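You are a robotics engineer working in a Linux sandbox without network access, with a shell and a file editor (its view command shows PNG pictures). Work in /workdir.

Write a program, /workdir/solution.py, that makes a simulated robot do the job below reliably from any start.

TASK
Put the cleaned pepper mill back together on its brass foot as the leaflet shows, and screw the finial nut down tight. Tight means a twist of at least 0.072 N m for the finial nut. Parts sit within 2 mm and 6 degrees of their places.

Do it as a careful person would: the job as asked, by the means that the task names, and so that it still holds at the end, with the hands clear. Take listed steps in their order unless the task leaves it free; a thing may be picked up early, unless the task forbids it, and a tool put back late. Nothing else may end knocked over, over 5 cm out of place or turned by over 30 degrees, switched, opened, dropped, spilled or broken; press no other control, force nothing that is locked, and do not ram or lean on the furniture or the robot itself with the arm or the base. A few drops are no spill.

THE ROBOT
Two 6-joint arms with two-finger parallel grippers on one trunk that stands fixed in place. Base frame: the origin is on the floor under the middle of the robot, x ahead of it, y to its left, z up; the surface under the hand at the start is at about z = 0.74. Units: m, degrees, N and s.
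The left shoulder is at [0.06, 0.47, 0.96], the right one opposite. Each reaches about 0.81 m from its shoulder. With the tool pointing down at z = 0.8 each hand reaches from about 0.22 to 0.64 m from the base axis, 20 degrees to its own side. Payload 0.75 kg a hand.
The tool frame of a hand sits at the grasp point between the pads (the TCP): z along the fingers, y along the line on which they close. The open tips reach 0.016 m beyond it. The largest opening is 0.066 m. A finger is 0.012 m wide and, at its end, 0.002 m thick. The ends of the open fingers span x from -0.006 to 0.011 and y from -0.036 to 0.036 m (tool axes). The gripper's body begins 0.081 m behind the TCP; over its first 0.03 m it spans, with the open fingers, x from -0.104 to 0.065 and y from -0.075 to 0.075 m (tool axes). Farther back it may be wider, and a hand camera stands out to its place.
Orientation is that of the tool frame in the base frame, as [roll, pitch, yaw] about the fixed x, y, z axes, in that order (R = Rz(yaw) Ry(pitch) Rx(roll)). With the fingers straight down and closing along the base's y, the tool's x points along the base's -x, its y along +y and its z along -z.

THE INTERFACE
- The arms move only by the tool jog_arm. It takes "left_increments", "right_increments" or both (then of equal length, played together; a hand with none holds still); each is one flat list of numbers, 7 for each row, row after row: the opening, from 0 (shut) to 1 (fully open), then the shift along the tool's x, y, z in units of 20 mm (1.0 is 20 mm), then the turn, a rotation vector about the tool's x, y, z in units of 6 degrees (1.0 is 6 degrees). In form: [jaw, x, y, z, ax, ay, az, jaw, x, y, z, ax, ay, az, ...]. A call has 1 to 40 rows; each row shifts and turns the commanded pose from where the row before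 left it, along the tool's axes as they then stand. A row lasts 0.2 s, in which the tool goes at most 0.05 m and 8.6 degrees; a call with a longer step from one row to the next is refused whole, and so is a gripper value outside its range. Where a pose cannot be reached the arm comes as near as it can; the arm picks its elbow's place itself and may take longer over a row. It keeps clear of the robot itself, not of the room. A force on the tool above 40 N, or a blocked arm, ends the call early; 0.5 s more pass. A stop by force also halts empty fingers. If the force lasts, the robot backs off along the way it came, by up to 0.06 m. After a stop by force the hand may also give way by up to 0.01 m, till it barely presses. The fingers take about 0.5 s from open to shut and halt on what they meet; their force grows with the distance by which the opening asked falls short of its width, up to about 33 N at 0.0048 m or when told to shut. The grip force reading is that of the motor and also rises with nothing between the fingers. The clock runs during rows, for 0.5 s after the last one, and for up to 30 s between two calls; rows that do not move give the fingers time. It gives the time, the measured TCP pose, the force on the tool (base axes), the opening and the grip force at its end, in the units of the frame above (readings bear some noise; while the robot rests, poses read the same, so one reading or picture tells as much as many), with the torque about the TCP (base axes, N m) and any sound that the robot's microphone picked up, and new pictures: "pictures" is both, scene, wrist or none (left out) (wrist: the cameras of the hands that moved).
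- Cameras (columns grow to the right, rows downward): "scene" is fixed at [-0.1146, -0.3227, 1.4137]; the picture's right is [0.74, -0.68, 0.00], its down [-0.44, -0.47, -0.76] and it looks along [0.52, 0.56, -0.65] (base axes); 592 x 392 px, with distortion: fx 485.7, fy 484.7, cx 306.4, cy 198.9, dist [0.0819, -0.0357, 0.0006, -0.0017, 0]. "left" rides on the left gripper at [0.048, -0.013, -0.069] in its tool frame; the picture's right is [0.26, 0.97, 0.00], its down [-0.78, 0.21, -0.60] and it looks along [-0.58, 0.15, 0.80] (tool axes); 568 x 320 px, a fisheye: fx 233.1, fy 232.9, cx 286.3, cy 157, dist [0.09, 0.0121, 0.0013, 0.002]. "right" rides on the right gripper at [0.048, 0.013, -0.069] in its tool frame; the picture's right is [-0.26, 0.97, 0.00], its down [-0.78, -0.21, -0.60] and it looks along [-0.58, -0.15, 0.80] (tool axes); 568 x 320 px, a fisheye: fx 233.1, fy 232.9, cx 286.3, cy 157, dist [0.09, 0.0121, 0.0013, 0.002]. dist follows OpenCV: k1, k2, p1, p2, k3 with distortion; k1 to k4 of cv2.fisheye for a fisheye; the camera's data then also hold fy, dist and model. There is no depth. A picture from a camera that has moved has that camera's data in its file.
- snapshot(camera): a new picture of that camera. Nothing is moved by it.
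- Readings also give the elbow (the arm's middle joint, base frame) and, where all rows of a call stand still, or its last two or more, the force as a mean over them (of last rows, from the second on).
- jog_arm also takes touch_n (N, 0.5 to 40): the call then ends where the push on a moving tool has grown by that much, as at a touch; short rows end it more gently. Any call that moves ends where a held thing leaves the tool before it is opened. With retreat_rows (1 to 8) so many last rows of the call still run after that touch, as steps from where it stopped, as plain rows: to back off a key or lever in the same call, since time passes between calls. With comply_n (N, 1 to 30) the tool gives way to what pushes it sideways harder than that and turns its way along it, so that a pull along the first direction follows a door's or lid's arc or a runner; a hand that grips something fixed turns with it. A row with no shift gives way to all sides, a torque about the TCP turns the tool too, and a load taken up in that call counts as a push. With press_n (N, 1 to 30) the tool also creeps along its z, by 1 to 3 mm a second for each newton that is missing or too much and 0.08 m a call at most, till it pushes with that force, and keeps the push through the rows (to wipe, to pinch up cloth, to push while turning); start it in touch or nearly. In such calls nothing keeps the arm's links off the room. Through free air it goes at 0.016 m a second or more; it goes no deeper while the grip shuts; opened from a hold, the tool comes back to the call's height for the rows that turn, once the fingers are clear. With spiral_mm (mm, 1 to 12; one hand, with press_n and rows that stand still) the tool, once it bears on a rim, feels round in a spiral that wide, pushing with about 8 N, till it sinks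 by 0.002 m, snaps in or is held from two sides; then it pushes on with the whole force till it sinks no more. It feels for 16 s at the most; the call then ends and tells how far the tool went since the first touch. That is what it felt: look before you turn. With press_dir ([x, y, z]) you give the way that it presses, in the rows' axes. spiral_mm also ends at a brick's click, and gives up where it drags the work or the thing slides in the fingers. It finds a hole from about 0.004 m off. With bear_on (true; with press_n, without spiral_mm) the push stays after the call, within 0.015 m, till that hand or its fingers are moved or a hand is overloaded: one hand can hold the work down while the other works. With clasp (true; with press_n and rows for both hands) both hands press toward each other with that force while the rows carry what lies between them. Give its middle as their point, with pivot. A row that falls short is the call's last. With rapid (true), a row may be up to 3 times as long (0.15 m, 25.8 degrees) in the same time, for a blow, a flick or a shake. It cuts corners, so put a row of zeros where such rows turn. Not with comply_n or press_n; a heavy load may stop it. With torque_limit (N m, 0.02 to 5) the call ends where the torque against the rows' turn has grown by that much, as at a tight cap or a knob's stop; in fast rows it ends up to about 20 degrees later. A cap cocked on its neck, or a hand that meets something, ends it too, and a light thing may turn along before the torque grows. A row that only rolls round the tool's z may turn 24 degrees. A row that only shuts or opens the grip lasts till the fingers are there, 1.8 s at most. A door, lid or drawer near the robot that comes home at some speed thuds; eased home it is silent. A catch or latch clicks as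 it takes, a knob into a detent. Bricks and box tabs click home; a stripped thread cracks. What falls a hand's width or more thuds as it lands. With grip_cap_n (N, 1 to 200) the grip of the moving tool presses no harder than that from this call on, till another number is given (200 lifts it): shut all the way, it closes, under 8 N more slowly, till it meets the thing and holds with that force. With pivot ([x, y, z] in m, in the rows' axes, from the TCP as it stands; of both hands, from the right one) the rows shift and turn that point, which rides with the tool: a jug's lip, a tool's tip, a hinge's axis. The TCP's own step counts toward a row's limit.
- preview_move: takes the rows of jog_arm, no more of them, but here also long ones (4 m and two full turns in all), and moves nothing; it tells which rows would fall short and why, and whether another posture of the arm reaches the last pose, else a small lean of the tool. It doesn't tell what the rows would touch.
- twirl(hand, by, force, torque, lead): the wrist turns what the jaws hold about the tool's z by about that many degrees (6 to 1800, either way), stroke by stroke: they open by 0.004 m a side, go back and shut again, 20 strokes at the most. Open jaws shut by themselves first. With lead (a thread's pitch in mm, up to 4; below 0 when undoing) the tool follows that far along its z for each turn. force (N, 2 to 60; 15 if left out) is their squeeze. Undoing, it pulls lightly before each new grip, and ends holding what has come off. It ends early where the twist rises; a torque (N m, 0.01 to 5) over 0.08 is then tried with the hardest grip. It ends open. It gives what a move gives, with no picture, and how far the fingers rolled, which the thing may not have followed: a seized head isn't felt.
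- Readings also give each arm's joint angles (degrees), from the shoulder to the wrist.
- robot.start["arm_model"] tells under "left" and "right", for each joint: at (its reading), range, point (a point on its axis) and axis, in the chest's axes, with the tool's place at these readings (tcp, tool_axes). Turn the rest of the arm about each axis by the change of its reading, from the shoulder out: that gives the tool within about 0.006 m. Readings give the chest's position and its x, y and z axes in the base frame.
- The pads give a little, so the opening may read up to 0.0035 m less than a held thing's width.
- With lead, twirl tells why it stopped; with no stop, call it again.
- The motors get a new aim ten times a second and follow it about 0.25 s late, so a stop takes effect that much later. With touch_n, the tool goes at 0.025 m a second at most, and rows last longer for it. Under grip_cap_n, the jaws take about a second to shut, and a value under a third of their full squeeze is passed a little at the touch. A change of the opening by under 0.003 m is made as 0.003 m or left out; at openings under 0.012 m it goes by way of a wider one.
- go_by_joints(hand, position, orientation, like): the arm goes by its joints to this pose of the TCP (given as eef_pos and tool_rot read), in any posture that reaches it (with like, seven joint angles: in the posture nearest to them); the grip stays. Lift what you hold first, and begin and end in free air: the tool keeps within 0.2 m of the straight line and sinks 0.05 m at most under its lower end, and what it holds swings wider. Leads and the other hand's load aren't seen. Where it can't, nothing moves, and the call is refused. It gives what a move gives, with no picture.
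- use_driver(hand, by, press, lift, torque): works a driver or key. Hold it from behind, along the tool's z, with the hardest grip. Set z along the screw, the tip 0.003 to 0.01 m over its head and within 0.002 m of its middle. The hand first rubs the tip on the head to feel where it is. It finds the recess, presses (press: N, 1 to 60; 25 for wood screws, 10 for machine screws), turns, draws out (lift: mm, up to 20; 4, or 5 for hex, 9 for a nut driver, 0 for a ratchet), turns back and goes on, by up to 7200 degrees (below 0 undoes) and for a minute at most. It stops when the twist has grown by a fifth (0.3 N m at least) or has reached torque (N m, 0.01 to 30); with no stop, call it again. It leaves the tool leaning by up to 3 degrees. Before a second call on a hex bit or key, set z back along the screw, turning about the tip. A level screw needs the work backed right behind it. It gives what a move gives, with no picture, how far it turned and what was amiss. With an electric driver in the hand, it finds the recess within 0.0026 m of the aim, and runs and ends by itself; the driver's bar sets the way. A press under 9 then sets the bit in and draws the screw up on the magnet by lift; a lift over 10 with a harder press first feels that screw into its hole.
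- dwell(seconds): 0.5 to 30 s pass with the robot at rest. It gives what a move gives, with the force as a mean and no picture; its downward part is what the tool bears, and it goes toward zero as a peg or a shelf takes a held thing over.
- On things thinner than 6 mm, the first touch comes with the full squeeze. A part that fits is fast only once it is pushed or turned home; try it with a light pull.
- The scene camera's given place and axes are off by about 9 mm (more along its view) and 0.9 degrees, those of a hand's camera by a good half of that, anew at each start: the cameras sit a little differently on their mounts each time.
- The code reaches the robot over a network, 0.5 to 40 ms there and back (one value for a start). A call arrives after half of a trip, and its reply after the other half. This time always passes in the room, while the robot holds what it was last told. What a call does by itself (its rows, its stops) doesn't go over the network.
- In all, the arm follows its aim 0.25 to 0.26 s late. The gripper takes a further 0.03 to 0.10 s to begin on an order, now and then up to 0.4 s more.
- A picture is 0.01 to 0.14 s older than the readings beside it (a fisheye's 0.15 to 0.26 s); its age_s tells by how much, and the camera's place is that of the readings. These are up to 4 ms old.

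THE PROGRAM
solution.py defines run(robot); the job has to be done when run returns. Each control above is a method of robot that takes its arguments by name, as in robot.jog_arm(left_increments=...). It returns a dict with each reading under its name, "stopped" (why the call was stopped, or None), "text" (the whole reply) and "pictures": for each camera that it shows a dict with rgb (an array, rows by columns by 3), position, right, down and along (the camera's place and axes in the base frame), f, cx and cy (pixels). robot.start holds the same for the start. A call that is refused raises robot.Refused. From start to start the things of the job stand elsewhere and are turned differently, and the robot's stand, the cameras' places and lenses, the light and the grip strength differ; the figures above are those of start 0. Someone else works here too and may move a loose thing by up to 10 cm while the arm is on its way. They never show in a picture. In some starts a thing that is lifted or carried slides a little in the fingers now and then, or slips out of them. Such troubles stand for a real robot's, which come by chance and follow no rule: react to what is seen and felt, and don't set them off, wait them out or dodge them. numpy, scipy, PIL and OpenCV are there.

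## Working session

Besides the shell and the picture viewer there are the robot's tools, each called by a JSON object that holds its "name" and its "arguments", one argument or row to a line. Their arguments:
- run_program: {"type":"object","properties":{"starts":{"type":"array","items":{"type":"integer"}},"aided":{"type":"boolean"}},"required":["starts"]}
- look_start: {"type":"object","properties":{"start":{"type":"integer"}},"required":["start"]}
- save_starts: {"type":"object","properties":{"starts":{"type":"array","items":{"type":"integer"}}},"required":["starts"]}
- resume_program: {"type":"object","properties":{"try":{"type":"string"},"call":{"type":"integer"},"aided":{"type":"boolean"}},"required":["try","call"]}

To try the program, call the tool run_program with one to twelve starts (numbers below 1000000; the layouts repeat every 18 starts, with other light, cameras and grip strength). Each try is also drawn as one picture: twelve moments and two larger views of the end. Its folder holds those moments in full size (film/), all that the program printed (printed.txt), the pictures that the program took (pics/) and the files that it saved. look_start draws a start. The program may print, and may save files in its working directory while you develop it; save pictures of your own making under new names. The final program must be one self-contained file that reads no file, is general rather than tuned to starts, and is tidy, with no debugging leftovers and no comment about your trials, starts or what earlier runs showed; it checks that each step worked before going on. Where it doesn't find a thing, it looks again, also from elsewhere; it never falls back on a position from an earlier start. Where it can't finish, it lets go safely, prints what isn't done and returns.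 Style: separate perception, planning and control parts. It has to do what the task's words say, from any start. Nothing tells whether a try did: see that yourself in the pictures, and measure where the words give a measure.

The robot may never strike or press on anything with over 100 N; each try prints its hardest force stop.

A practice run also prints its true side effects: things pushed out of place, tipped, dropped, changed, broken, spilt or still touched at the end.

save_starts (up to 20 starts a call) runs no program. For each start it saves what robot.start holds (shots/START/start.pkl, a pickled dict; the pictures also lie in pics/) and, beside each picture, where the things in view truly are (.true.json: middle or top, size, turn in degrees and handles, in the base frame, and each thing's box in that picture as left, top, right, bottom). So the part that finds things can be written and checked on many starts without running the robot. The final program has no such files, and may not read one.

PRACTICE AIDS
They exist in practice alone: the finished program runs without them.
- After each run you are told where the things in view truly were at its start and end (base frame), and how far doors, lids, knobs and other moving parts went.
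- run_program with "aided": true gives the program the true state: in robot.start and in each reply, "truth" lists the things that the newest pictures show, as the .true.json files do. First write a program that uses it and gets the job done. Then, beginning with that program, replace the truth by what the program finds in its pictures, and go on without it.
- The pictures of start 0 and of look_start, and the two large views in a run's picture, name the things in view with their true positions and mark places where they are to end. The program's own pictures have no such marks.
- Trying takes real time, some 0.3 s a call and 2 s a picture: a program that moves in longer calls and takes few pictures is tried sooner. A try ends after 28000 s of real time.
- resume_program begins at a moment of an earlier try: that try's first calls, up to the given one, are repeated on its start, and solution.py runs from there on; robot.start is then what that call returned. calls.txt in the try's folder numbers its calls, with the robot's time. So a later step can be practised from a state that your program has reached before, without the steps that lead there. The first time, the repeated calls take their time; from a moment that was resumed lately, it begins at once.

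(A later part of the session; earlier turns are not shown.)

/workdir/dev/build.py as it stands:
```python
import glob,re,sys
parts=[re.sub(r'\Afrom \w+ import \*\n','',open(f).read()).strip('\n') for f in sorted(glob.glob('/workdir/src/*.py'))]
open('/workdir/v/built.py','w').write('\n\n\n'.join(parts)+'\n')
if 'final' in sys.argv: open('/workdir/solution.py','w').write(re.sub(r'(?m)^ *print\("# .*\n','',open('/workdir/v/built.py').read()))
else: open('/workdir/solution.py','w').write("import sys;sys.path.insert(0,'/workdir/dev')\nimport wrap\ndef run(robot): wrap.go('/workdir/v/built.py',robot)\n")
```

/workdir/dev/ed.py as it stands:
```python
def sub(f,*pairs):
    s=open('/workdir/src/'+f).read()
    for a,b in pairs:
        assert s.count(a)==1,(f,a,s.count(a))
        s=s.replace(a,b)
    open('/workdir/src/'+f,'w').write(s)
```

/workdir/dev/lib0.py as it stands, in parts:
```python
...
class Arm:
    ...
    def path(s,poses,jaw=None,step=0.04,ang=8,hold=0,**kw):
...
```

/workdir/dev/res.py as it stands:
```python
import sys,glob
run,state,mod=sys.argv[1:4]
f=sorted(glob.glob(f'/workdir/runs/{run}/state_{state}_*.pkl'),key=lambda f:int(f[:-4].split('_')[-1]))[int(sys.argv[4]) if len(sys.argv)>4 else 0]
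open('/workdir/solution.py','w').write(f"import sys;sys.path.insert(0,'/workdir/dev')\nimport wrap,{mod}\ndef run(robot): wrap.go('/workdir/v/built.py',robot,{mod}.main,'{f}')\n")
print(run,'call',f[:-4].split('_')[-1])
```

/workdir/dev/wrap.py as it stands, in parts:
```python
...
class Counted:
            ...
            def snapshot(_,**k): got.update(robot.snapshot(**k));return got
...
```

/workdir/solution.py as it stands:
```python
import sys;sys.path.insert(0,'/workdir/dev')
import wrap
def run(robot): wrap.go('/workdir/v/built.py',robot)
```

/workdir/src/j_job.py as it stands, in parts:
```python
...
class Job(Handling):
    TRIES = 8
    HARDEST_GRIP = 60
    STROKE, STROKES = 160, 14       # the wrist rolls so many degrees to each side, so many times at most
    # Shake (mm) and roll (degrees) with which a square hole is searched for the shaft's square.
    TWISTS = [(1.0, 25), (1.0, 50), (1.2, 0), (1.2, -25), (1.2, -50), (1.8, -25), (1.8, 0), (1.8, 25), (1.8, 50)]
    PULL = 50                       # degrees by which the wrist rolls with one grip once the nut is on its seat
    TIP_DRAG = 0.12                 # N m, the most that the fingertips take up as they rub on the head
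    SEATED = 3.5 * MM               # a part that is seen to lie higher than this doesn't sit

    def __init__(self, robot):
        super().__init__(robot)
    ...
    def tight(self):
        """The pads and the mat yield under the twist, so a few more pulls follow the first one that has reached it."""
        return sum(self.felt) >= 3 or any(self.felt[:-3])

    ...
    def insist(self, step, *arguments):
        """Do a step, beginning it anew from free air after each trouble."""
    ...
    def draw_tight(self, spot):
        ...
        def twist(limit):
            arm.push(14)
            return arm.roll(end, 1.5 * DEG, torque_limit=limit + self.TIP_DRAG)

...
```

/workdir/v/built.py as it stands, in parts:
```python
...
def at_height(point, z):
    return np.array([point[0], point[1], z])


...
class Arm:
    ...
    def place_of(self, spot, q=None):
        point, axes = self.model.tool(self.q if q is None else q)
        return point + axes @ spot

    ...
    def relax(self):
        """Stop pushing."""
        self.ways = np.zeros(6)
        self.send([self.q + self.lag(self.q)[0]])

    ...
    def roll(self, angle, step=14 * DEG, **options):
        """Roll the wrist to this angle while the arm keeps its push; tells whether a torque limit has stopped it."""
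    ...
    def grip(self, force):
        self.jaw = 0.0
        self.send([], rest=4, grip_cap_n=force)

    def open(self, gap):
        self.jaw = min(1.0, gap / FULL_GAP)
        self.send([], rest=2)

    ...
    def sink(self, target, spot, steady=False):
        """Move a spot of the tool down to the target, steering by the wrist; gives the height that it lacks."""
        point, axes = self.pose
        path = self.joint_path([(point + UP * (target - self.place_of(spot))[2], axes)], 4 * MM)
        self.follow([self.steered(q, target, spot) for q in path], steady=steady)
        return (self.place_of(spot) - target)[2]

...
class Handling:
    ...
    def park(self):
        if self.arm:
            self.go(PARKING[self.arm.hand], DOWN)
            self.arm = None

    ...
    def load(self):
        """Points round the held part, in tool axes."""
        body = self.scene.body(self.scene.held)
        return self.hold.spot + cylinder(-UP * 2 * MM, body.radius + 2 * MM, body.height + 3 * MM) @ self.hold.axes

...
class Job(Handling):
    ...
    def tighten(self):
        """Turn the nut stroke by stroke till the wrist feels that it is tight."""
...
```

{"name": "run_program", "arguments": {
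  "starts": [41,42,43,44],
  "aided": true
}}

```text
start 41: the program ran to its end; ended at 917 s after 630 calls; force stops 0; side effects: none; picture: runs/051_start41/film.png
truly, at the start (base frame, m): mill foot middle [0.563, -0.039, 0.807], turned 46.0 degrees; cone burr middle [0.435, 0.026, 0.749], turned 116.0 degrees; ring burr middle [0.48, 0.334, 0.747], turned 68.0 degrees; spring middle [0.492, 0.158, 0.748], turned 176.0 degrees; shaft guide middle [0.448, 0.264, 0.744], turned 70.0 degrees; tall barrel middle [0.561, 0.415, 0.764], turned 175.0 degrees; brass band middle [0.372, -0.08, 0.746], turned 94.0 degrees; short barrel middle [0.417, 0.098, 0.754], turned -79.0 degrees; drive plate middle [0.332, 0.079, 0.746], turned -112.0 degrees; mill head middle [0.513, 0.097, 0.756], turned -11.0 degrees; finial nut middle [0.519, 0.25, 0.75], turned -137.0 degrees; blue napkin middle [0.45, -0.361, 0.759], its own corners [[0.366, -0.363, 0.75], [0.444, -0.469, 0.742], [0.492, -0.262, 0.76], [0.42, -0.243, 0.743]], 21% lying open; pepper mill leaflet middle [0.731, 0.221, 0.873], turned -91.0 degrees
truly, at the end (base frame, m): mill foot middle [0.334, 0.195, 0.807], turned -52.0 degrees; tall barrel middle [0.334, 0.195, 0.776], turned 32.0 degrees; brass band middle [0.334, 0.195, 0.8], turned 56.0 degrees; short barrel middle [0.334, 0.196, 0.815], turned -155.0 degrees; mill head middle [0.334, 0.195, 0.847], turned -82.0 degrees; finial nut middle [0.334, 0.195, 0.873], turned -131.0 degrees; blue napkin middle [0.45, -0.361, 0.759], its own corners [[0.366, -0.363, 0.75], [0.444, -0.469, 0.742], [0.492, -0.262, 0.76], [0.42, -0.243, 0.743]], 21% lying open
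560 Trying again, since the finial nut is not where it was.
  ! 796 tighten/draw_tight/twist/roll ['stopped in row 16 (left hand): the torque grew by the amount asked; the commanded pose is now the measured one']
  ! 826 tighten/draw_tight/twist/roll ['stopped in row 11 (left hand): the torque grew by the amount asked; the commanded pose is now the measured one']
917 The mill is together and its nut is tight.
calls 630

start 42: the program ran to its end; ended at 953 s after 656 calls; force stops 0; side effects: none; picture: runs/051_start42/film.png
truly, at the start (base frame, m): mill foot middle [0.349, -0.084, 0.807], turned -136.0 degrees; cone burr middle [0.37, 0.352, 0.749], turned -124.0 degrees; ring burr middle [0.258, -0.079, 0.747], turned -57.0 degrees; spring middle [0.471, 0.005, 0.748], turned -127.0 degrees; shaft guide middle [0.558, -0.172, 0.744], turned 101.0 degrees; tall barrel middle [0.295, 0.32, 0.764], turned 92.0 degrees; brass band middle [0.345, -0.191, 0.746], turned 60.0 degrees; short barrel middle [0.342, 0.057, 0.754], turned -90.0 degrees; drive plate middle [0.445, 0.074, 0.746], turned -62.0 degrees; mill head middle [0.248, 0.191, 0.756], turned 179.0 degrees; finial nut middle [0.4, 0.246, 0.75], turned -111.0 degrees; blue napkin middle [0.35, -0.461, 0.759], its own corners [[0.266, -0.464, 0.75], [0.344, -0.569, 0.742], [0.392, -0.362, 0.76], [0.319, -0.343, 0.743]], 21% lying open; pepper mill leaflet middle [0.626, 0.086, 0.873], turned -91.0 degrees
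truly, at the end (base frame, m): mill foot middle [0.237, 0.026, 0.807], turned -145.0 degrees; tall barrel middle [0.237, 0.026, 0.776], turned 88.0 degrees; brass band middle [0.236, 0.027, 0.8], turned -4.0 degrees; short barrel middle [0.236, 0.028, 0.815], turned -98.0 degrees; mill head middle [0.237, 0.026, 0.847], turned -58.0 degrees; finial nut middle [0.237, 0.026, 0.873], turned -135.0 degrees; blue napkin middle [0.35, -0.461, 0.759], its own corners [[0.266, -0.464, 0.75], [0.344, -0.569, 0.742], [0.392, -0.362, 0.76], [0.319, -0.343, 0.743]], 21% lying open; folded orange t-shirt middle [0.312, 0.765, 0.771], turned -89.0 degrees; folded orange t-shirt middle [0.315, 0.769, 0.75], turned -91.0 degrees
  ! 836 tighten/stroke/roll ['stopped in row 23 (left hand): the torque grew by the amount asked; the commanded pose is now the measured one']
  ! 868 tighten/draw_tight/twist/roll ['stopped in row 29 (left hand): the torque grew by the amount asked; the commanded pose is now the measured one']
  ! 896 tighten/draw_tight/twist/roll ['stopped in row 10 (left hand): the torque grew by the amount asked; the commanded pose is now the measured one']
  ! 927 tighten/draw_tight/twist/roll ['stopped in row 9 (left hand): the torque grew by the amount asked; the commanded pose is now the measured one']
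953 The mill is together and its nut is tight.
calls 656

start 43: the program ran to its end; ended at 1017 s after 683 calls; force stops 0; side effects: none; picture: runs/051_start43/film.png
truly, at the start (base frame, m): mill foot middle [0.461, 0.131, 0.807], turned 164.0 degrees; cone burr middle [0.287, 0.087, 0.749], turned -9.0 degrees; ring burr middle [0.41, -0.006, 0.747], turned -31.0 degrees; spring middle [0.544, 0.133, 0.748], turned -127.0 degrees; shaft guide middle [0.338, 0.049, 0.744], turned -16.0 degrees; tall barrel middle [0.381, 0.217, 0.764], turned 94.0 degrees; brass band middle [0.302, -0.151, 0.746], turned -91.0 degrees; short barrel middle [0.426, -0.171, 0.754], turned -139.0 degrees; drive plate middle [0.538, -0.116, 0.746], turned 119.0 degrees; mill head middle [0.329, 0.316, 0.756], turned 150.0 degrees; finial nut middle [0.523, 0.22, 0.75], turned -154.0 degrees; blue napkin middle [0.4, -0.411, 0.759], its own corners [[0.316, -0.414, 0.75], [0.394, -0.519, 0.742], [0.442, -0.312, 0.76], [0.369, -0.293, 0.743]], 21% lying open
truly, at the end (base frame, m): mill foot middle [0.286, -0.034, 0.807], turned 49.0 degrees; tall barrel middle [0.286, -0.034, 0.776], turned -52.0 degrees; brass band middle [0.285, -0.033, 0.8], turned -141.0 degrees; short barrel middle [0.285, -0.033, 0.815], turned -176.0 degrees; mill head middle [0.286, -0.034, 0.847], turned 11.0 degrees; finial nut middle [0.286, -0.034, 0.873], turned 169.0 degrees; blue napkin middle [0.4, -0.411, 0.759], its own corners [[0.316, -0.414, 0.75], [0.394, -0.519, 0.742], [0.442, -0.312, 0.76], [0.369, -0.293, 0.743]], 21% lying open; folded orange t-shirt middle [0.362, 0.815, 0.771], turned -89.0 degrees; folded orange t-shirt middle [0.365, 0.819,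 0.75], turned -91.0 degrees
298 Trying again, since the tall barrel is not where it was.
  ! 634 fit/fetch/take/lift ['stopped in row 6 (left hand): the held thing left the tool; the commanded pose is now the measured one']
634 Trying again, since the left arm stopped: stopped in row 6 (left hand): the held thing left the tool; the commanded pose is now the measured one.
  ! 870 tighten/stroke/roll ['stopped in row 20 (left hand): the torque grew by the amount asked; the commanded pose is now the measured one']
  ! 929 tighten/draw_tight/twist/roll ['stopped in row 22 (left hand): the torque grew by the amount asked; the commanded pose is now the measured one']
  ! 957 tighten/draw_tight/twist/roll ['stopped in row 9 (left hand): the torque grew by the amount asked; the commanded pose is now the measured one']
  ! 990 tighten/draw_tight/twist/roll ['stopped in row 9 (left hand): the torque grew by the amount asked; the commanded pose is now the measured one']
1017 The mill is together and its nut is tight.
calls 683

start 44: the program ran to its end; ended at 967 s after 632 calls; force stops 0; side effects: none; picture: runs/051_start44/film.png
truly, at the start (base frame, m): mill foot middle [0.292, 0.102, 0.807], turned 14.0 degrees; cone burr middle [0.238, 0.218, 0.749], turned 63.0 degrees; ring burr middle [0.418, 0.163, 0.747], turned -15.0 degrees; spring middle [0.482, 0.246, 0.748], turned 3.0 degrees; shaft guide middle [0.316, -0.087, 0.744], turned -21.0 degrees; tall barrel middle [0.316, 0.315, 0.764], turned 85.0 degrees; brass band middle [0.446, 0.072, 0.746], turned -176.0 degrees; short barrel middle [0.382, -0.195, 0.754], turned 82.0 degrees; drive plate middle [0.453, -0.032, 0.746], turned -108.0 degrees; mill head middle [0.519, 0.369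, 0.756], turned -113.0 degrees; finial nut middle [0.405, 0.29, 0.75], turned 95.0 degrees; pepper mill leaflet middle [0.624, 0.09, 0.873], turned -90.0 degrees
truly, at the end (base frame, m): mill foot middle [0.23, 0.005, 0.807], turned -27.0 degrees; tall barrel middle [0.229, 0.005, 0.776], turned 64.0 degrees; brass band middle [0.23, 0.005, 0.8], turned -177.0 degrees; short barrel middle [0.23, 0.005, 0.815], turned -16.0 degrees; mill head middle [0.23, 0.005, 0.847], turned -101.0 degrees; finial nut middle [0.23, 0.005, 0.873], turned 19.0 degrees; blue napkin middle [0.35, -0.461, 0.759], its own corners [[0.266, -0.463, 0.75], [0.344, -0.569, 0.742], [0.392, -0.362, 0.76], [0.32, -0.343, 0.743]], 21% lying open
360 Trying again, since the brass band is not where it was.
  ! 776 tighten/stroke/roll ['stopped in row 22 (left hand): the torque grew by the amount asked; the commanded pose is now the measured one']
  ! 870 tighten/draw_tight/twist/roll ['stopped in row 12 (left hand): the torque grew by the amount asked; the commanded pose is now the measured one']
  ! 903 tighten/draw_tight/twist/roll ['stopped in row 9 (left hand): the torque grew by the amount asked; the commanded pose is now the measured one']
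  ! 945 tighten/draw_tight/twist/roll ['stopped in row 29 (left hand): the torque grew by the amount asked; the commanded pose is now the measured one']
967 The mill is together and its nut is tight.
calls 632
```

```bash
cd /workdir; cat > dev/h2.py <<'E'
import sys,pickle,numpy as np
sys.path.insert(0,'/workdir/dev')
for run in sys.argv[1:]:
    L=pickle.load(open('/workdir/runs/%s/log.pkl'%run,'rb'));print(run);last=None;ev=[]
    for e in L:
        if e['built']<10: continue
        if e['k']=='pic':
            tr=e['truth']
            if 'finial nut' in tr and 'mill foot' in tr:
                n,f=tr['finial nut'],tr['mill foot'];rel=n['yaw']-f['yaw']
                if ev: print('  %.0f'%e['t'],' '.join(ev),'-> drel',None if last is None else (last-rel+20)%360-20,'z %.1f'%(n['centre'][2]*1e3),'foot',f['yaw'],f['centre'][:2])
                last=rel;ev=[]
        elif e['w'].endswith('roll') and ('stroke' in e['w'] or 'draw' in e['w']):
            ev.append('%s q%.0f'%(e['w'].split('/')[-2],np.degrees(e['q'][5])))
E
python dev/h2.py 051_start41 051_start42 051_start43 051_start44; grep -h "turns\|pull" runs/051_start44/trace.txt
```

```text
051_start41
  620 stroke q-160 -> drel 316.0 z 877.0 foot 13.0 [0.342, 0.19]
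  654 stroke q-160 -> drel 321.0 z 877.0 foot 13.0 [0.341, 0.191]
  678 stroke q-160 -> drel 322.0 z 876.0 foot 13.0 [0.341, 0.191]
  704 stroke q-159 -> drel 321.0 z 875.0 foot 13.0 [0.341, 0.191]
  727 stroke q-160 -> drel 321.0 z 875.0 foot 12.0 [0.341, 0.191]
  751 stroke q-160 -> drel 322.0 z 874.0 foot 12.0 [0.341, 0.191]
  776 stroke q-159 -> drel 270.0 z 873.0 foot -24.0 [0.34, 0.192]
  810 twist q141 twist q113 -> drel 36.0 z 873.0 foot -27.0 [0.339, 0.192]
  842 twist q148 twist q114 -> drel 25.0 z 873.0 foot -34.0 [0.339, 0.192]
  874 twist q112 -> drel 4.0 z 873.0 foot -42.0 [0.337, 0.193]
  912 twist q114 -> drel 2.0 z 873.0 foot -52.0 [0.334, 0.195]
051_start42
  693 stroke q-160 -> drel 317.0 z 877.0 foot -113.0 [0.237, 0.026]
  727 stroke q-160 -> drel 319.0 z 877.0 foot -114.0 [0.237, 0.026]
  751 stroke q-159 -> drel 317.0 z 876.0 foot -114.0 [0.237, 0.026]
  774 stroke q-160 -> drel 319.0 z 875.0 foot -114.0 [0.237, 0.026]
  798 stroke q-160 -> drel 317.0 z 875.0 foot -114.0 [0.237, 0.027]
  821 stroke q-160 -> drel 317.0 z 874.0 foot -114.0 [0.237, 0.027]
  845 stroke q-141 -> drel 287.0 z 873.0 foot -124.0 [0.237, 0.027]
  878 twist q118 twist q109 -> drel 30.0 z 873.0 foot -129.0 [0.237, 0.027]
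  910 twist q146 twist q110 -> drel 30.0 z 873.0 foot -135.0 [0.236, 0.026]
  947 twist q148 twist q110 -> drel 26.0 z 873.0 foot -145.0 [0.237, 0.026]
051_start43
  720 stroke q-160 -> drel 321.0 z 877.0 foot 105.0 [0.29, -0.037]
  756 stroke q-160 -> drel 324.0 z 877.0 foot 105.0 [0.29, -0.037]
  783 stroke q-160 -> drel 322.0 z 876.0 foot 105.0 [0.29, -0.037]
  805 stroke q-160 -> drel 320.0 z 875.0 foot 104.0 [0.289, -0.037]
  830 stroke q-160 -> drel 321.0 z 875.0 foot 104.0 [0.289, -0.037]
  854 stroke q-160 -> drel 322.0 z 874.0 foot 104.0 [0.289, -0.036]
  878 stroke q-106 -> drel 270.0 z 873.0 foot 106.0 [0.289, -0.036]
  907 twist q111 -> drel 45.0 z 873.0 foot 104.0 [0.289, -0.036]
  940 twist q132 twist q112 -> drel 21.0 z 873.0 foot 94.0 [0.286, -0.036]
  972 twist q151 twist q112 -> drel 9.0 z 873.0 foot 70.0 [0.286, -0.035]
  1011 twist q152 twist q112 -> drel 7.0 z 873.0 foot 49.0 [0.286, -0.034]
051_start44
  630 stroke q-159 -> drel 317.0 z 877.0 foot 37.0 [0.233, -0.002]
  665 stroke q-159 -> drel 319.0 z 877.0 foot 38.0 [0.233, -0.001]
  690 stroke q-160 -> drel 317.0 z 876.0 foot 38.0 [0.233, 0.001]
  713 stroke q-159 -> drel 316.0 z 875.0 foot 38.0 [0.232, 0.001]
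  736 stroke q-160 -> drel 320.0 z 875.0 foot 38.0 [0.232, 0.002]
  762 stroke q-160 -> drel 317.0 z 874.0 foot 36.0 [0.231, 0.003]
  785 stroke q-126 -> drel 283.0 z 873.0 foot 35.0 [0.231, 0.003]
  816 twist q109 -> drel 35.0 z 873.0 foot 34.0 [0.231, 0.003]
  847 twist q110 -> drel 25.0 z 873.0 foot 29.0 [0.23, 0.004]
  885 twist q144 twist q111 -> drel 19.0 z 873.0 foot 14.0 [0.229, 0.004]
  920 twist q149 twist q110 -> drel 14.0 z 873.0 foot -8.0 [0.232, 0.005]
  961 twist q121 twist q111 -> drel 7.0 z 873.0 foot -27.0 [0.23, 0.005]
618 # turns 0.88 False [235.9  -0.4 873.1]
655 # turns 1.77 False [236.1  -0.6 872.6]
680 # turns 2.65 False [236.    0.3 870.8]
704 # turns 3.53 False [235.4   2.1 870.9]
727 # turns 4.42 False [235.    2.6 870.6]
752 # turns 5.30 False [233.8   4.6 868.7]
776 # turns 6.09 True [232.9   4.5 868.8]
810 # pull [False] 0.9409140500984494 19.900000000000002
842 # pull [False, False] 0.6556308159222797 19.900000000000002
870 # pull [False, False, True] 33.89939559765025 19.900000000000002
903 # pull [False, False, True, True] 40.0490378763472 19.900000000000002
945 # pull [False, False, True, True, True] 11.406823660621267 19.900000000000002
```

```bash
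cd /workdir; cat > dev/n8.py <<'E'
import numpy as np,math,sys
VAR=[(14,1.5,50)]*4+[(14,5,50)]*2+[(14,14,60)]*2+[(17,1.5,50)]*2+[(17,5,50)]*2
def main(G,job):
    DEG=G['DEG'];Job=G['Job'];import wrap
    globals().update({k:G[k] for k in ('tool_axes','FOOT','NUT','UP','at_height','FINGER_END','Stance')})
    robot=job.arms['left'].robot
    G['print']=lambda *a:None
    S={'n':0};free=[];Job.STROKES=30
    def state(tag):
        arm=job.arm
        r=robot.snapshot(camera=arm.hand);tr={t['name']:t for t in r['truth']}
        n,ft=tr['finial nut'],tr['mill foot'];rel=n['yaw']-ft['yaw'];S.setdefault('rel',rel);S.setdefault('foot',ft['yaw'])
        print(tag,'lag %.2f'%((arm.q[5]-arm.aim[5])/DEG),'T %.2f'%(arm.reply[arm.hand+'_ft_torque'][2]-np.median(free)),'fz %.0f'%arm.reply[arm.hand+'_ft_force'][2],'z %.1f'%(arm.place_of([0,0,.016])[2]*1e3),'gap %.1f g%.0f'%(arm.gap*1e3,arm.reply[arm.hand+'_grip_force']),'spin',(S['foot']-ft['yaw']+20)%360-20,ft['centre'][:2],'A',(S['rel']-rel+20)%360-20,flush=True)
    st=Job.stroke
    def stroke(s):
        st(s)
        if not s.arm.reply['stopped']: free.append(s.arm.reply[s.arm.hand+'_ft_torque'][2])
    def draw(s,spot):
        arm=job.arm
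        if not S['n']: state('start')
        push,step,deg=VAR[S['n']]
        arm.relax();arm.open(0.026);arm.sink(at_height(arm.place_of(spot),0.859-.007),spot);arm.push(3);arm.grip(60)
        a0=arm.aim[5];end=a0-deg*DEG
        arm.push(push)
        g=arm.roll(end,step*DEG,torque_limit=0.41);state('%s %s'%(VAR[S['n']],g))
        S['n']+=1
        if S['n']>=len(VAR): s.felt=[True]*3
    Job.stroke=stroke;Job.draw_tight=draw
    job.tighten()
E
python dev/res.py 051_start41 tighten11 n8
```

```text
051_start41 call 479
```

{"name": "resume_program", "arguments": {
  "try": "051_start41",
  "call": 479,
  "aided": true
}}

```text
start 41: the program ran to its end; ended at 978 s after 221 calls; force stops 0; side effects: none; picture: runs/052_start41/film.png
truly, at the start (base frame, m): mill foot middle [0.563, -0.039, 0.807], turned 46.0 degrees; cone burr middle [0.435, 0.026, 0.749], turned 116.0 degrees; ring burr middle [0.48, 0.334, 0.747], turned 68.0 degrees; spring middle [0.492, 0.158, 0.748], turned 176.0 degrees; shaft guide middle [0.448, 0.264, 0.744], turned 70.0 degrees; tall barrel middle [0.561, 0.415, 0.764], turned 175.0 degrees; brass band middle [0.372, -0.08, 0.746], turned 94.0 degrees; short barrel middle [0.417, 0.098, 0.754], turned -79.0 degrees; drive plate middle [0.332, 0.079, 0.746], turned -112.0 degrees; mill head middle [0.513, 0.097, 0.756], turned -11.0 degrees; finial nut middle [0.519, 0.25, 0.75], turned -137.0 degrees; blue napkin middle [0.45, -0.361, 0.759], its own corners [[0.366, -0.363, 0.75], [0.444, -0.469, 0.742], [0.492, -0.262, 0.76], [0.42, -0.243, 0.743]], 21% lying open; pepper mill leaflet middle [0.731, 0.221, 0.873], turned -91.0 degrees
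truly, at the end (base frame, m): mill foot middle [0.341, 0.2, 0.807], turned -136.0 degrees; tall barrel middle [0.341, 0.201, 0.776], turned -52.0 degrees; brass band middle [0.342, 0.201, 0.8], turned -29.0 degrees; short barrel middle [0.342, 0.201, 0.815], turned 121.0 degrees; mill head middle [0.341, 0.2, 0.847], turned -166.0 degrees; finial nut middle [0.341, 0.2, 0.873], turned 133.0 degrees; blue napkin middle [0.45, -0.361, 0.759], its own corners [[0.366, -0.363, 0.75], [0.444, -0.469, 0.742], [0.492, -0.262, 0.76], [0.42, -0.243, 0.743]], 21% lying open; pepper mill leaflet middle [0.731, 0.221, 0.873], turned -91.0 degrees
  ! 764 tighten/stroke/roll ['stopped in row 20 (left hand): the torque grew by the amount asked; the commanded pose is now the measured one']
start lag 0.23 T -0.09 fz 5 z 869.4 gap 20.8 g21 spin 0.0 [0.34, 0.192] A 0.0
(14, 1.5, 50) False lag 1.12 T 0.22 fz 21 z 861.9 gap 20.2 g21 spin 1.0 [0.34, 0.192] A 40.0
(14, 1.5, 50) False lag 1.44 T 0.27 fz 21 z 861.9 gap 20.2 g21 spin 11.0 [0.34, 0.192] A 65.0
(14, 1.5, 50) False lag 0.44 T 0.06 fz 22 z 861.5 gap 18.9 g21 spin 18.0 [0.339, 0.193] A 69.0
(14, 1.5, 50) False lag 0.49 T 0.12 fz 20 z 861.5 gap 18.5 g21 spin 27.0 [0.337, 0.194] A 72.0
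(14, 5, 50) False lag 0.63 T 0.12 fz 20 z 861.4 gap 20.8 g20 spin 63.0 [0.337, 0.197] A 77.0
(14, 5, 50) False lag 1.14 T 0.29 fz 19 z 862.0 gap 20.4 g21 spin 104.0 [0.336, 0.197] A 80.0
(14, 14, 60) False lag 0.79 T 0.22 fz 17 z 861.9 gap 20.1 g21 spin 149.0 [0.337, 0.197] A 81.0
(14, 14, 60) False lag 0.21 T -0.01 fz 21 z 861.1 gap 14.3 g21 spin 151.0 [0.337, 0.198] A 81.0
ENDED Trouble('the finial nut is not on the shaft') [('go', 72), ('main', 29), ('g', 59), ('tighten', 1868)]
calls 700
```

```bash
cd /workdir/dev; python - <<'E'
from ed import sub
sub('j_job.py',('arm.roll(end, 1.5 * DEG, torque_limit','arm.roll(end, 4 * DEG, torque_limit'))
E
cat > n3.py <<'E'
import numpy as np,math,sys
def main(G,job):
    Job=G['Job'];robot=job.arms['left'].robot;S={}
    job.felt=[];job.snug=False
    def state(tag):
        r=robot.snapshot(camera=job.arm.hand);tr={t['name']:t for t in r['truth']}
        n,ft=tr['finial nut'],tr['mill foot'];rel=n['yaw']-ft['yaw'];S.setdefault('rel',rel);S.setdefault('foot',ft['yaw'])
        print(tag,'gap %.1f'%(job.arm.gap*1e3),'spin',(S['foot']-ft['yaw']+20)%360-20,ft['centre'][:2],'A',(S['rel']-rel+20)%360-20,flush=True)
    d=Job.draw_tight
    def dt(s,spot):
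        if not S: state('before g%.0f'%s.arm.reply[s.arm.hand+'_grip_force'])
        d(s,spot);state('after %s'%s.felt)
    Job.draw_tight=dt
    P=G['print'];G['print']=lambda *a:P(*a) if '#' not in a[0] else None
    job.insist(job.tighten)
    job.park()
E
cd ..; python dev/build.py; python dev/res.py 051_start41 tighten11 n3
```

```text
051_start41 call 479
```

{"name": "resume_program", "arguments": {
  "try": "051_start41",
  "call": 479,
  "aided": true
}}

```text
start 41: the program ran to its end; ended at 886 s after 158 calls; force stops 0; side effects: none; picture: runs/053_start41/film.png
truly, at the start (base frame, m): mill foot middle [0.563, -0.039, 0.807], turned 46.0 degrees; cone burr middle [0.435, 0.026, 0.749], turned 116.0 degrees; ring burr middle [0.48, 0.334, 0.747], turned 68.0 degrees; spring middle [0.492, 0.158, 0.748], turned 176.0 degrees; shaft guide middle [0.448, 0.264, 0.744], turned 70.0 degrees; tall barrel middle [0.561, 0.415, 0.764], turned 175.0 degrees; brass band middle [0.372, -0.08, 0.746], turned 94.0 degrees; short barrel middle [0.417, 0.098, 0.754], turned -79.0 degrees; drive plate middle [0.332, 0.079, 0.746], turned -112.0 degrees; mill head middle [0.513, 0.097, 0.756], turned -11.0 degrees; finial nut middle [0.519, 0.25, 0.75], turned -137.0 degrees; blue napkin middle [0.45, -0.361, 0.759], its own corners [[0.366, -0.363, 0.75], [0.444, -0.469, 0.742], [0.492, -0.262, 0.76], [0.42, -0.243, 0.743]], 21% lying open; pepper mill leaflet middle [0.731, 0.221, 0.873], turned -91.0 degrees
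truly, at the end (base frame, m): mill foot middle [0.338, 0.193, 0.807], turned -57.0 degrees; tall barrel middle [0.338, 0.193, 0.776], turned 28.0 degrees; brass band middle [0.338, 0.194, 0.8], turned 51.0 degrees; short barrel middle [0.338, 0.194, 0.815], turned -159.0 degrees; mill head middle [0.338, 0.194, 0.847], turned -87.0 degrees; finial nut middle [0.338, 0.193, 0.873], turned -145.0 degrees; blue napkin middle [0.45, -0.361, 0.759], its own corners [[0.366, -0.363, 0.75], [0.444, -0.469, 0.742], [0.492, -0.262, 0.76], [0.42, -0.243, 0.743]], 21% lying open
  ! 766 tighten/stroke/roll ['stopped in row 21 (left hand): the torque grew by the amount asked; the commanded pose is now the measured one']
before g21 gap 21.1 spin 0.0 [0.339, 0.192] A 0.0
after [False] gap 20.1 spin 1.0 [0.339, 0.192] A 36.0
  ! 816 tighten/draw_tight/twist/roll ['stopped in row 13 (left hand): the torque grew by the amount asked; the commanded pose is now the measured one']
after [False, True] gap 20.2 spin 25.0 [0.338, 0.192] A 43.0
  ! 840 tighten/draw_tight/twist/roll ['stopped in row 5 (left hand): the torque grew by the amount asked; the commanded pose is now the measured one']
after [False, True, True] gap 20.2 spin 33.0 [0.338, 0.192] A 71.0
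  ! 865 tighten/draw_tight/twist/roll ['stopped in row 5 (left hand): the torque grew by the amount asked; the commanded pose is now the measured one']
after [False, True, True, True] gap 20.4 spin 64.0 [0.338, 0.193] A 76.0
calls 637
```

```bash
cd /workdir; sed 's/    job.park()/    job.felt=[];job.insist(job.tighten);job.felt=[];job.insist(job.tighten);job.park()/' dev/n3.py > dev/n9.py; python dev/res.py 034_start40 tighten11 n9
```

```text
034_start40 call 565
```

{"name": "resume_program", "arguments": {
  "try": "034_start40",
  "call": 565,
  "aided": true
}}

```text
start 40: the program ran to its end; ended at 1257 s after 306 calls; force stops 0; side effects: none; picture: runs/054_start40/film.png
truly, at the start (base frame, m): mill foot middle [0.372, 0.28, 0.807], turned 112.0 degrees; cone burr middle [0.451, 0.042, 0.749], turned -145.0 degrees; ring burr middle [0.526, -0.053, 0.747], turned -147.0 degrees; spring middle [0.293, 0.36, 0.748], turned -134.0 degrees; shaft guide middle [0.31, 0.027, 0.744], turned -146.0 degrees; tall barrel middle [0.409, 0.154, 0.764], turned 142.0 degrees; brass band middle [0.344, -0.124, 0.746], turned -64.0 degrees; short barrel middle [0.448, -0.066, 0.754], turned -113.0 degrees; drive plate middle [0.445, -0.204, 0.746], turned -100.0 degrees; mill head middle [0.508, 0.13, 0.756], turned 167.0 degrees; finial nut middle [0.27, 0.306, 0.75], turned -65.0 degrees; pepper mill leaflet middle [0.683, 0.14, 0.873], turned -90.0 degrees
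truly, at the end (base frame, m): mill foot middle [0.364, 0.28, 0.807], turned -171.0 degrees; tall barrel middle [0.365, 0.28, 0.776], turned -128.0 degrees; brass band middle [0.364, 0.28, 0.8], turned 56.0 degrees; short barrel middle [0.364, 0.28, 0.815], turned 9.0 degrees; mill head middle [0.364, 0.279, 0.847], turned -93.0 degrees; finial nut middle [0.364, 0.28, 0.873], turned 49.0 degrees; blue napkin middle [0.4, -0.411, 0.759], its own corners [[0.316, -0.414, 0.75], [0.394, -0.519, 0.742], [0.442, -0.312, 0.76], [0.369, -0.293, 0.743]], 21% lying open; folded orange t-shirt middle [0.362, 0.815, 0.771], turned -89.0 degrees; folded orange t-shirt middle [0.365, 0.819, 0.75], turned -91.0 degrees
  ! 951 tighten/stroke/roll ['stopped in row 2 (left hand): the torque grew by the amount asked; the commanded pose is now the measured one']
before g33 gap 20.8 spin 0.0 [0.37, 0.283] A 0.0
after [False] gap 19.9 spin 3.0 [0.37, 0.283] A 46.0
  ! 996 tighten/draw_tight/twist/roll ['stopped in row 8 (left hand): the torque grew by the amount asked; the commanded pose is now the measured one']
after [False, True] gap 19.9 spin 21.0 [0.369, 0.283] A 65.0
  ! 1021 tighten/draw_tight/twist/roll ['stopped in row 4 (left hand): the torque grew by the amount asked; the commanded pose is now the measured one']
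after [False, True, True] gap 19.7 spin 41.0 [0.369, 0.283] A 71.0
  ! 1049 tighten/draw_tight/twist/roll ['stopped in row 12 (left hand): the torque grew by the amount asked; the commanded pose is now the measured one']
after [False, True, True, True] gap 19.9 spin 84.0 [0.368, 0.282] A 75.0
  ! 1088 tighten/draw_tight/twist/roll ['stopped in row 7 (left hand): the torque grew by the amount asked; the commanded pose is now the measured one']
after [True] gap 19.9 spin 113.0 [0.367, 0.282] A 80.0
  ! 1114 tighten/draw_tight/twist/roll ['stopped in row 6 (left hand): the torque grew by the amount asked; the commanded pose is now the measured one']
after [True, True] gap 19.9 spin 144.0 [0.367, 0.282] A 84.0
  ! 1141 tighten/draw_tight/twist/roll ['stopped in row 6 (left hand): the torque grew by the amount asked; the commanded pose is now the measured one']
after [True, True, True] gap 19.7 spin 174.0 [0.367, 0.282] A 89.0
  ! 1184 tighten/draw_tight/twist/roll ['stopped in row 10 (left hand): the torque grew by the amount asked; the commanded pose is now the measured one']
after [True] gap 19.9 spin 209.0 [0.366, 0.281] A 92.0
  ! 1209 tighten/draw_tight/twist/roll ['stopped in row 6 (left hand): the torque grew by the amount asked; the commanded pose is now the measured one']
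after [True, True] gap 19.9 spin 244.0 [0.365, 0.28] A 96.0
  ! 1236 tighten/draw_tight/twist/roll ['stopped in row 5 (left hand): the torque grew by the amount asked; the commanded pose is now the measured one']
after [True, True, True] gap 19.9 spin 274.0 [0.364, 0.28] A 99.0
calls 871
```

```bash
cd /workdir/dev; python - <<'E'
from ed import sub
sub('j_job.py',('arm.roll(end, 4 * DEG, torque_limit','arm.roll(end, 2 * DEG, torque_limit'),
('''        """The pads and the mat yield under the twist, so a few more pulls follow the first one that has reached it."""
        return sum(self.felt) >= 3 or any(self.felt[:-3])''','''        """The full twist has been felt twice; as the pads and the mat yield under it, four more pulls have followed."""
        return sum(self.felt) >= 2 and any(self.felt[:-4])'''),
('STROKE, STROKES = 160, 14 ','STROKE, STROKES = 160, 18 '))
E
cd ..; cat src/d_measure.py src/e_calibration.py src/f_scene.py
```

```text
from c_pictures import *
# =====================================================================
# Perception: finding and measuring parts
# =====================================================================

@dataclass
class Fit:
    """How well a shape at a place explains a picture."""

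    shape: object
    place: np.ndarray       # middle of the shape's underside
    strength: float         # mean strength of its edges
    length: float           # of the edges in view, in pixels
    share: float            # of the edges that are in view
    height: float           # mean height of the edges that were seen, over `place`

    @property
    def good(self):
        return self.strength > 0.55 and self.share > 0.7

    @property
    def absent(self):
        return self.strength < 0.3 and self.share > 0.7


class Outline:
    """The contours of a shape near a place, to be laid over a picture."""

    def __init__(self, picture, shape, place):
        self.picture, self.pixel = picture, picture.pixel_size(place + UP * shape.height / 2)
        self.spacing = max(1.5 * self.pixel, shape.radius / 10)
        points, directions = shape.contours(picture.eye - place, self.spacing)
        pixels, shown = picture.project(points + place), picture.shows(points + place)
        hull = cv2.convexHull(pixels.astype(np.float32))
        normals = picture.normals(points[shown] + place, directions[shown])
        self.points, self.share = points[shown] + place, shown.mean()
        self.outward = normals * np.sign(((pixels[shown] - pixels.mean(0)) * normals).sum(1))[:, None]
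        self.outermost = np.array([cv2.pointPolygonTest(hull, tuple(pixel), True) < 0.8 for pixel in pixels[shown]], bool)

    def edges(self, shifts, blur=0.6, every=1):
        return self.picture.edge_strength(self.points[::every] + shifts[:, None], self.outward[::every], blur)

    def rate(self, shifts, rough=False, by_colour=False):
        """How well the contours fit at each shift; by_colour: it also counts that all parts are redder than the mat."""
        every = 1 + rough * (len(self.points) // 70)
        rating = self.edges(shifts, 1.0 if rough else 0.6, every).mean(1)
        if by_colour and self.outermost.any():
            pixels = self.picture.project(self.points[self.outermost][::every] + shifts[:, None])
            inside, outside = (sample(self.picture.redness, pixels + step * self.outward[self.outermost][::every]) for step in (-1.5, 1.5))
            rating = rating + 0.3 * np.clip((inside - outside) / 0.08, -1, 1).mean(1)
        return rating


def best_shift(outlines, reach, axes=np.eye(2, 3), by_colour=False):
    """The one shift along the given axes at which some outlines fit best, and their mean rating there."""
    def rate(shifts, rough=False):
        return np.mean([outline.rate(shifts @ axes, rough, by_colour) for outline in outlines], axis=0)

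    pixel = outlines[0].pixel
    shifts = grid(*[np.linspace(-reach, reach, 2 * math.ceil(reach / pixel / 1.5) + 1)] * len(axes))
    shift, rating = climb(rate, shifts[rate(shifts, rough=True).argmax()], 0.7 * pixel)
    return shift @ axes, rating


def locate(picture, shape, guess, reach, axes=np.eye(2, 3)):
    """Fit a shape to a picture, shifting it from a guess along the given axes."""
    outline = Outline(picture, shape, guess)
    if len(outline.points) < 12:
        return Fit(shape, guess, 0.0, 0.0, 0.0, 0.0)
    shift, strength = best_shift([outline], reach, axes, by_colour=isinstance(shape, Fallen))
    height = np.average(outline.points[:, 2] - guess[2], weights=outline.edges(shift[None])[0] + 1e-6)
    share = outline.share * picture.shows(outline.points + shift).mean()
    return Fit(shape, guess + shift, strength, len(outline.points) * outline.spacing / outline.pixel, share, height)


def relocate(picture, shape, guess):
    """Like locate, for a thing that should be near the guess but may have been shifted by about its radius."""
    near, far = (locate(picture, shape, guess, reach) for reach in (6 * MM, 8 * MM + 0.8 * shape.radius))
    return far if far.good and far.strength > 1.15 * near.strength else near


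def locate_held(picture, shape, guess):
    """Like locate, for a thing between the fingers, which may have slid down in them."""
    slid = locate(picture, shape, guess, 5 * MM, picture.tool[1].T)
    return slid if (guess - slid.place)[2] > 1.8 * MM else locate(picture, shape, guess, 3 * MM)


def locate_on_shaft(picture, place, part):
    """Fit a part along the shaft of the mill, on which the parts before it sit; the fit's place is that of its underside."""
    *below, outline = mill_shape(PARTS.index(part) + 1).outlines
    place, shape = locate(picture, Shape(below, [outline]), place, 4 * MM).place, Shape([outline], below)
    fits = [locate(picture, shape, place + UP * lift, 4 * MM, UP[None])
            for lift in np.arange(0, SHAFT_TOP + 4 * MM - part.seat, 6 * MM)]
    best = max(fits, key=lambda fit: fit.strength * (1.15 if fit is fits[0] else 1))
    return replace(best, place=best.place + UP * part.seat)


def identify(picture, blobs, shapes):
    """Match blobs to pairs of a part and a shape by colour, size and edges; gives (score, part, fit), each part and place once."""
    matches = []
    for blob, (part, shape) in itertools.product(blobs, shapes):
        oddness = min(norm((blob.colour - colour) / spread) ** 2 for colour, spread in map(MATERIALS.get, shape.materials))
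        oddness += (math.log(blob.radius / np.clip(blob.radius, shape.slimmest + 3 * MM, shape.radius + 3 * MM)) / 0.25) ** 2
        guess = at_height(picture.on_plane(blob.pixel, TABLE + shape.height / 2), TABLE)
        if oddness < 20 and picture.pixel_size(guess) < 1.8 * MM:
            fit = locate(picture, shape, guess, 4 * MM + max(shape.radius, shape.height - shape.radius) / 4)
            if fit.good:
                matches.append(((fit.strength - 0.45) * 10 * (fit.length / 100) ** 0.3 - 0.2 * oddness, part, fit))
    chosen = []
    for score, part, fit in sorted(matches, key=lambda match: -match[0]):
        if score > 0 and all(part is not p and norm(fit.place - f.place) > part.radius + p.radius - 5 * MM for _, p, f in chosen):
            chosen.append((score, part, fit))
    return chosen


def find_lie(pictures, part, guess):
    """How a part lies near a guess, as several pictures show it: gives a rating, the part or a Fallen, and its place."""
    def rate(body, guess, reach):
        outlines = [outline for outline in (Outline(picture, body.shape, guess) for picture in pictures) if outline.share > 0.3]
        shift, rating = best_shift(outlines, reach, by_colour=True) if outlines else (0, 0)
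        return rating + 0.1 * (body is not part and not body.inverted), body, guess + shift

    best = max((rate(body, guess, 6 * MM + part.radius / 3) for body in part.lies()), key=lambda lie: lie[0])
    _, body, place = best
    if body is part or body.inverted:
        return best
    turned = [Fallen(part, body.tilt, body.heading + turn * DEG) for turn in range(-9, 10, 3)]
    return max((rate(body, place, 2 * MM) for body in turned), key=lambda lie: lie[0])


def find_mount(pictures):
    """Shift a hand's camera in its model till the fingers lie where these pictures show them."""
    along = np.concatenate([np.linspace(a, b, count) for (a, b), count in zip(FINGER_EDGES, (6, 10, 12))])
    directions = np.repeat(np.diff(FINGER_EDGES, axis=1)[:, 0], (6, 10, 12), axis=0)
    edges = []
    for picture in pictures:
        for side in (-1, 1):
            points = picture.finger(along, side)
            outward = -side * picture.normals(points, picture.finger(along + directions, side) - points)
            edges.append((picture, points, outward))

    def contrast(shifts):
        total = 0
        for picture, points, outward in edges:
            green = picture.tones @ np.float32([-1, 2.2, -1])
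            pixels = picture.project(points - (shifts @ picture.tool[1].T)[:, None])
            total = total + np.clip(sample(green, pixels - 2 * outward) - sample(green, pixels + 2 * outward), -0.3, 0.4).mean(1)
        return total

    def sharpness(shifts):
        return sum(picture.edge_strength(points - (shifts @ picture.tool[1].T)[:, None], outward).mean(1)
                   for picture, points, outward in edges) / len(edges)

    shifts = grid(np.arange(-12, 13, 1.2), np.arange(-12, 13, 1.2), np.arange(-16, 17, 2.5)) * MM
    shift, _ = climb(contrast, shifts[contrast(shifts).argmax()], np.array([0.6, 0.6, 1.2]) * MM, 2)
    return climb(sharpness, shift, np.array([0.3, 0.3, 0.5]) * MM)
from d_measure import *
# =====================================================================
# Perception: calibration of the arms from what they see
# =====================================================================

@dataclass(eq=False)
class Mark:
    """A place where a thing stands or stood."""

    place: np.ndarray


@dataclass
class Sighting:
    hand: str
    q: np.ndarray
    ray: np.ndarray         # toward a point of the thing's axis, in the camera's axes
    height: float           # of that point
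    mark: Mark
    error: float            # angle


class Calibration:
    """Bundle adjustment: the arms' errors and the marks' places that best explain all sightings."""

    def __init__(self, models):
        self.models, self.sightings = models, []

    def add(self, picture, fit, mark):
        point = fit.place + UP * fit.height
        ray = (point - picture.eye) @ picture.axes
        error = (0.25 + 1.5 / math.sqrt(fit.length) + (1 - fit.share)) / picture.focal[0]
        self.sightings.append(Sighting(picture.model.hand, picture.q, ray / norm(ray), point[2], mark, error))

    def solve(self, rounds=3, tolerance=1.5):
        """Sightings that are off by much more than `tolerance` times their error count for little."""
        marks = list(dict.fromkeys(s.mark for s in self.sightings))
        spread = ArmModel.SPREAD
        for _ in range(rounds):
            size = 2 * len(spread) + 2 * len(marks)
            prior = np.r_[np.tile(spread, 2), np.full(2 * len(marks), 0.1)] ** -2
            normal = np.diag(prior)
            gradient = prior * np.r_[self.models["left"].errors, self.models["right"].errors, np.zeros(2 * len(marks))]
            for index, hand in enumerate(HANDS):
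                sightings = [s for s in self.sightings if s.hand == hand]
                if not sightings:
                    continue
                misses, by_errors, by_place = self.linearise(self.models[hand], sightings)
                slopes = np.zeros((len(sightings), 3, size))
                slopes[..., index * len(spread):(index + 1) * len(spread)] = by_errors
                for slope, sighting, block in zip(slopes, sightings, by_place):
                    first = 2 * len(spread) + 2 * marks.index(sighting.mark)
                    slope[:, first:first + 2] = block
                weighted = (slopes / (1 + (misses ** 2).sum(1) / tolerance ** 2)[:, None, None]).reshape(-1, size)
                normal += weighted.T @ slopes.reshape(-1, size)
                gradient += weighted.T @ misses.ravel()
            step = -np.linalg.solve(normal, gradient)
            for hand, change in zip(HANDS, step[:2 * len(spread)].reshape(2, -1)):
                self.models[hand].set_errors(self.models[hand].errors + change)
            for mark, change in zip(marks, step[2 * len(spread):].reshape(-1, 2)):
                mark.place = mark.place + [*change, 0]

    @staticmethod
    def linearise(model, sightings):
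        """Misses in units of each sighting's error, and their slopes by the arm's errors and by the mark's place."""
        postures, posture_of = np.unique([s.q for s in sightings], axis=0, return_inverse=True)
        points = np.array([at_height(s.mark.place, s.height) for s in sightings])
        rays, errors = np.array([s.ray for s in sightings]), np.array([[s.error] for s in sightings])
        known = model.errors

        def misses(change=0.0, shift=0.0):
            model.set_errors(known + change)
            eyes, axes = (np.array(values)[posture_of.ravel()] for values in zip(*map(model.camera, postures)))
            local = np.einsum("ni,nij->nj", points + shift - eyes, axes)
            return (local / np.linalg.norm(local, axis=1, keepdims=True) - rays) / errors

        by_errors = np.stack([misses(change=1e-6 * unit) for unit in np.eye(len(known))], -1)
        by_place = np.stack([misses(shift=1e-6 * unit) for unit in np.eye(2, 3)], -1)
        present = misses()
        return present, (by_errors - present[..., None]) / 1e-6, (by_place - present[..., None]) / 1e-6
from e_calibration import *
# =====================================================================
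# Perception: the scene
# =====================================================================

class Scene:
    """What is known of the table: the mat, the leaflet, the loose parts and the mill as far as it is built."""

    CELL = 5 * MM
    LEAFLET_WIDTH, LEAFLET_HEIGHT, LEAFLET_LEAN = 0.42, 0.265, 0.4

    def __init__(self, models):
        self.calibration = Calibration(models)
        self.marks = {}             # of the parts that stand on the mat; the foot's is the mill's
        self.built = 1              # how many parts sit in their places
        self.held = None
        self.fallen = {}            # how the parts lie that aren't upright
        self.unsure = set()         # parts that may have fallen and haven't been looked at closely since

    def body(self, part):
        return self.fallen.get(part, part)

    def shape(self, part):
        return mill_shape(self.built) if self.body(part) is FOOT else self.body(part).shape

    def shapes(self, part):
        """The shapes in which a part may turn up."""
        return [body.shape for body in part.lies()] if part in self.unsure else [self.shape(part)]

    def place(self, part):
        return self.marks[part].place

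    def stands(self, part):
        """Whether a part is known to be upright."""
        return part not in self.unsure and part not in self.fallen

    def solids(self, part, place, margin=0.0, built=None):
        """Points round the convex pieces of a part at a place; the foot bears the mill, which may be thought further built."""
        body = self.body(part)
        if body is not FOOT:
            return [cylinder(place, body.radius + margin, body.height + margin)]
        pieces = [(4 * MM, SHAFT_TOP)] + [(piece.radius, piece.seat + piece.height) for piece in PARTS[:built or self.built]]
        return [cylinder(place, radius + margin, height + margin) for radius, height in pieces]

    @property
    def loose(self):
        return [part for part in [FOOT] + PARTS[self.built:] if part is not self.held]

    def first_sight(self, pictures):
        """Name the parts and calibrate the arms from pictures of the whole table."""
        shapes = [(part, part.shape) for part in PARTS]
        finds = [(picture, *match) for picture in pictures for match in identify(picture, picture.blobs(), shapes)]
        while finds:
            groups = [[other for other in finds if other[2] is part and norm(other[3].place - fit.place) < 0.04]
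                      for _, _, part, fit in finds]
            group = max(groups, key=lambda group: sum(find[1] for find in group))
            part, mark = group[0][2], Mark(np.median([find[3].place for find in group], axis=0))
            self.marks[part] = mark
            for picture, _, _, fit in group:
                self.calibration.add(picture, fit, mark)
            finds = [find for find in finds if find[2] is not part and norm(find[3].place - mark.place) > part.radius]
        for tolerance in (12, 4, 2):
            self.calibration.solve(3, tolerance)
        for reach in (6 * MM, 3 * MM):
            self.calibration.sightings.clear()
            for picture in pictures:
                picture.settle()
                self.measure(picture, reach)
            self.calibration.solve()
        self.map_table(pictures)

    def measure(self, picture, reach):
        """Fit the parts that should be in a picture; the good fits serve the calibration."""
        fits = {part: locate(picture, self.shape(part), mark.place, reach) for part, mark in self.marks.items()
                if picture.pixel_size(mark.place) < 2 * MM}
        for part, fit in fits.items():
            self.learn(picture, part, fit)
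        return fits

    def learn(self, picture, part, fit):
        if fit.good and self.stands(part):
            self.calibration.add(picture, fit, self.marks[part])

    def observe(self, picture):
        """Take in a picture: refine the calibration and follow parts that have been moved or were missing."""
        fits = self.measure(picture, 4 * MM)
        standing = {part: mark.place for part, mark in self.marks.items() if not (part in fits and fits[part].absent)}
        seen = {part: fit.place for part, fit in fits.items() if fit.good and part not in self.unsure}
        rest = picture.without(solid for part, place in (standing | seen).items() if part not in self.unsure
                               for solid in self.solids(part, place, 1.5 * MM if part in seen else 4 * MM, self.built + 1))
        shapes = [(part, shape) for part in self.loose if part not in seen for shape in self.shapes(part)]
        for score, part, fit in identify(rest, rest.blobs(), shapes):
            doubtful = part in standing and (part not in self.unsure or norm(fit.place - standing[part]) > 0.04)
            if fit.share > 0.8 and self.margin(fit.place) > 6 * MM and score > (4 if doubtful else 0.5):
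                self.renew(part, fit.place, fit.shape)
                self.learn(picture, part, fit)
        self.calibration.solve(1)
        picture.settle()

    def verify(self, picture, part):
        """Fit a part that should be close by, and follow it if it has been shifted."""
        fit = relocate(picture, self.shape(part), self.place(part))
        if fit.absent:
            del self.marks[part]
        elif fit.good and norm(fit.place - self.place(part)) > 4 * MM:
            self.renew(part, fit.place, fit.shape)
            self.learn(picture, part, fit)
        return fit

    def judge(self, pictures, part):
        """Settle how a part lies from pictures of it."""
        for picture in pictures:
            picture.settle()
        rating, body, place = find_lie(pictures, part, self.place(part))
        if rating < 0.5:
            self.lose(part)
            raise Trouble("the %s is not where it seemed to be" % part.name)
        self.renew(part, place, body)
        self.unsure.discard(part)

    def renew(self, part, place=None, shape=None):
        """A part has been touched or moved, so older sightings no longer tell where it is."""
        self.marks[part] = Mark(at_height(self.place(part) if place is None else place, TABLE))
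        self.fallen.pop(part, None)
        if isinstance(shape, Fallen):
            self.fallen[part] = shape

    def lose(self, part):
        """A part is nowhere that is known, and may lie any way."""
        self.marks.pop(part, None)
        self.fallen.pop(part, None)
        self.doubt(part)

    def doubt(self, part):
        if part is not FOOT or self.built == 1 and self.held in (None, FOOT):
            self.unsure.add(part)

    def map_table(self, pictures):
        """Find the mat's extent and the leaflet, which hides an oblong of it."""
        self.xs, self.ys = (np.arange(low - 0.05, high + 0.05, self.CELL) for low, high in WORK_AREA.T)
        cells = grid(self.xs, self.ys, [TABLE])
        views, hits = np.zeros((2, len(cells)))
        for picture in pictures:
            picture.settle()
            shown = picture.shows(cells)
            views, hits = views + shown, hits + shown * sample(picture.mat.astype(np.float32), picture.project(cells))
        mat = (hits > 0.2 * views + 0.3).reshape(len(self.xs), -1).astype(np.float32)
        half = round(self.LEAFLET_WIDTH / 2 / self.CELL)
        pattern = np.ones((21, 2 * half + 11), np.float32)
        pattern[10:, 5:-5] = -1
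        row, column = np.unravel_index(cv2.filter2D(mat - 0.4, -1, pattern).argmax(), mat.shape)
        self.leaflet = np.array([self.xs[row], self.ys[column]])        # middle of its front edge
        whole = cv2.morphologyEx(mat.astype(np.uint8), cv2.MORPH_CLOSE, np.ones((19, 19), np.uint8), borderValue=0)
        self.margins = cv2.distanceTransform(whole, cv2.DIST_L2, 5) * self.CELL

    def margin(self, point):
        """How far a point lies inside the mat."""
        return self.margins[np.abs(self.xs - point[0]).argmin(), np.abs(self.ys - point[1]).argmin()]
```

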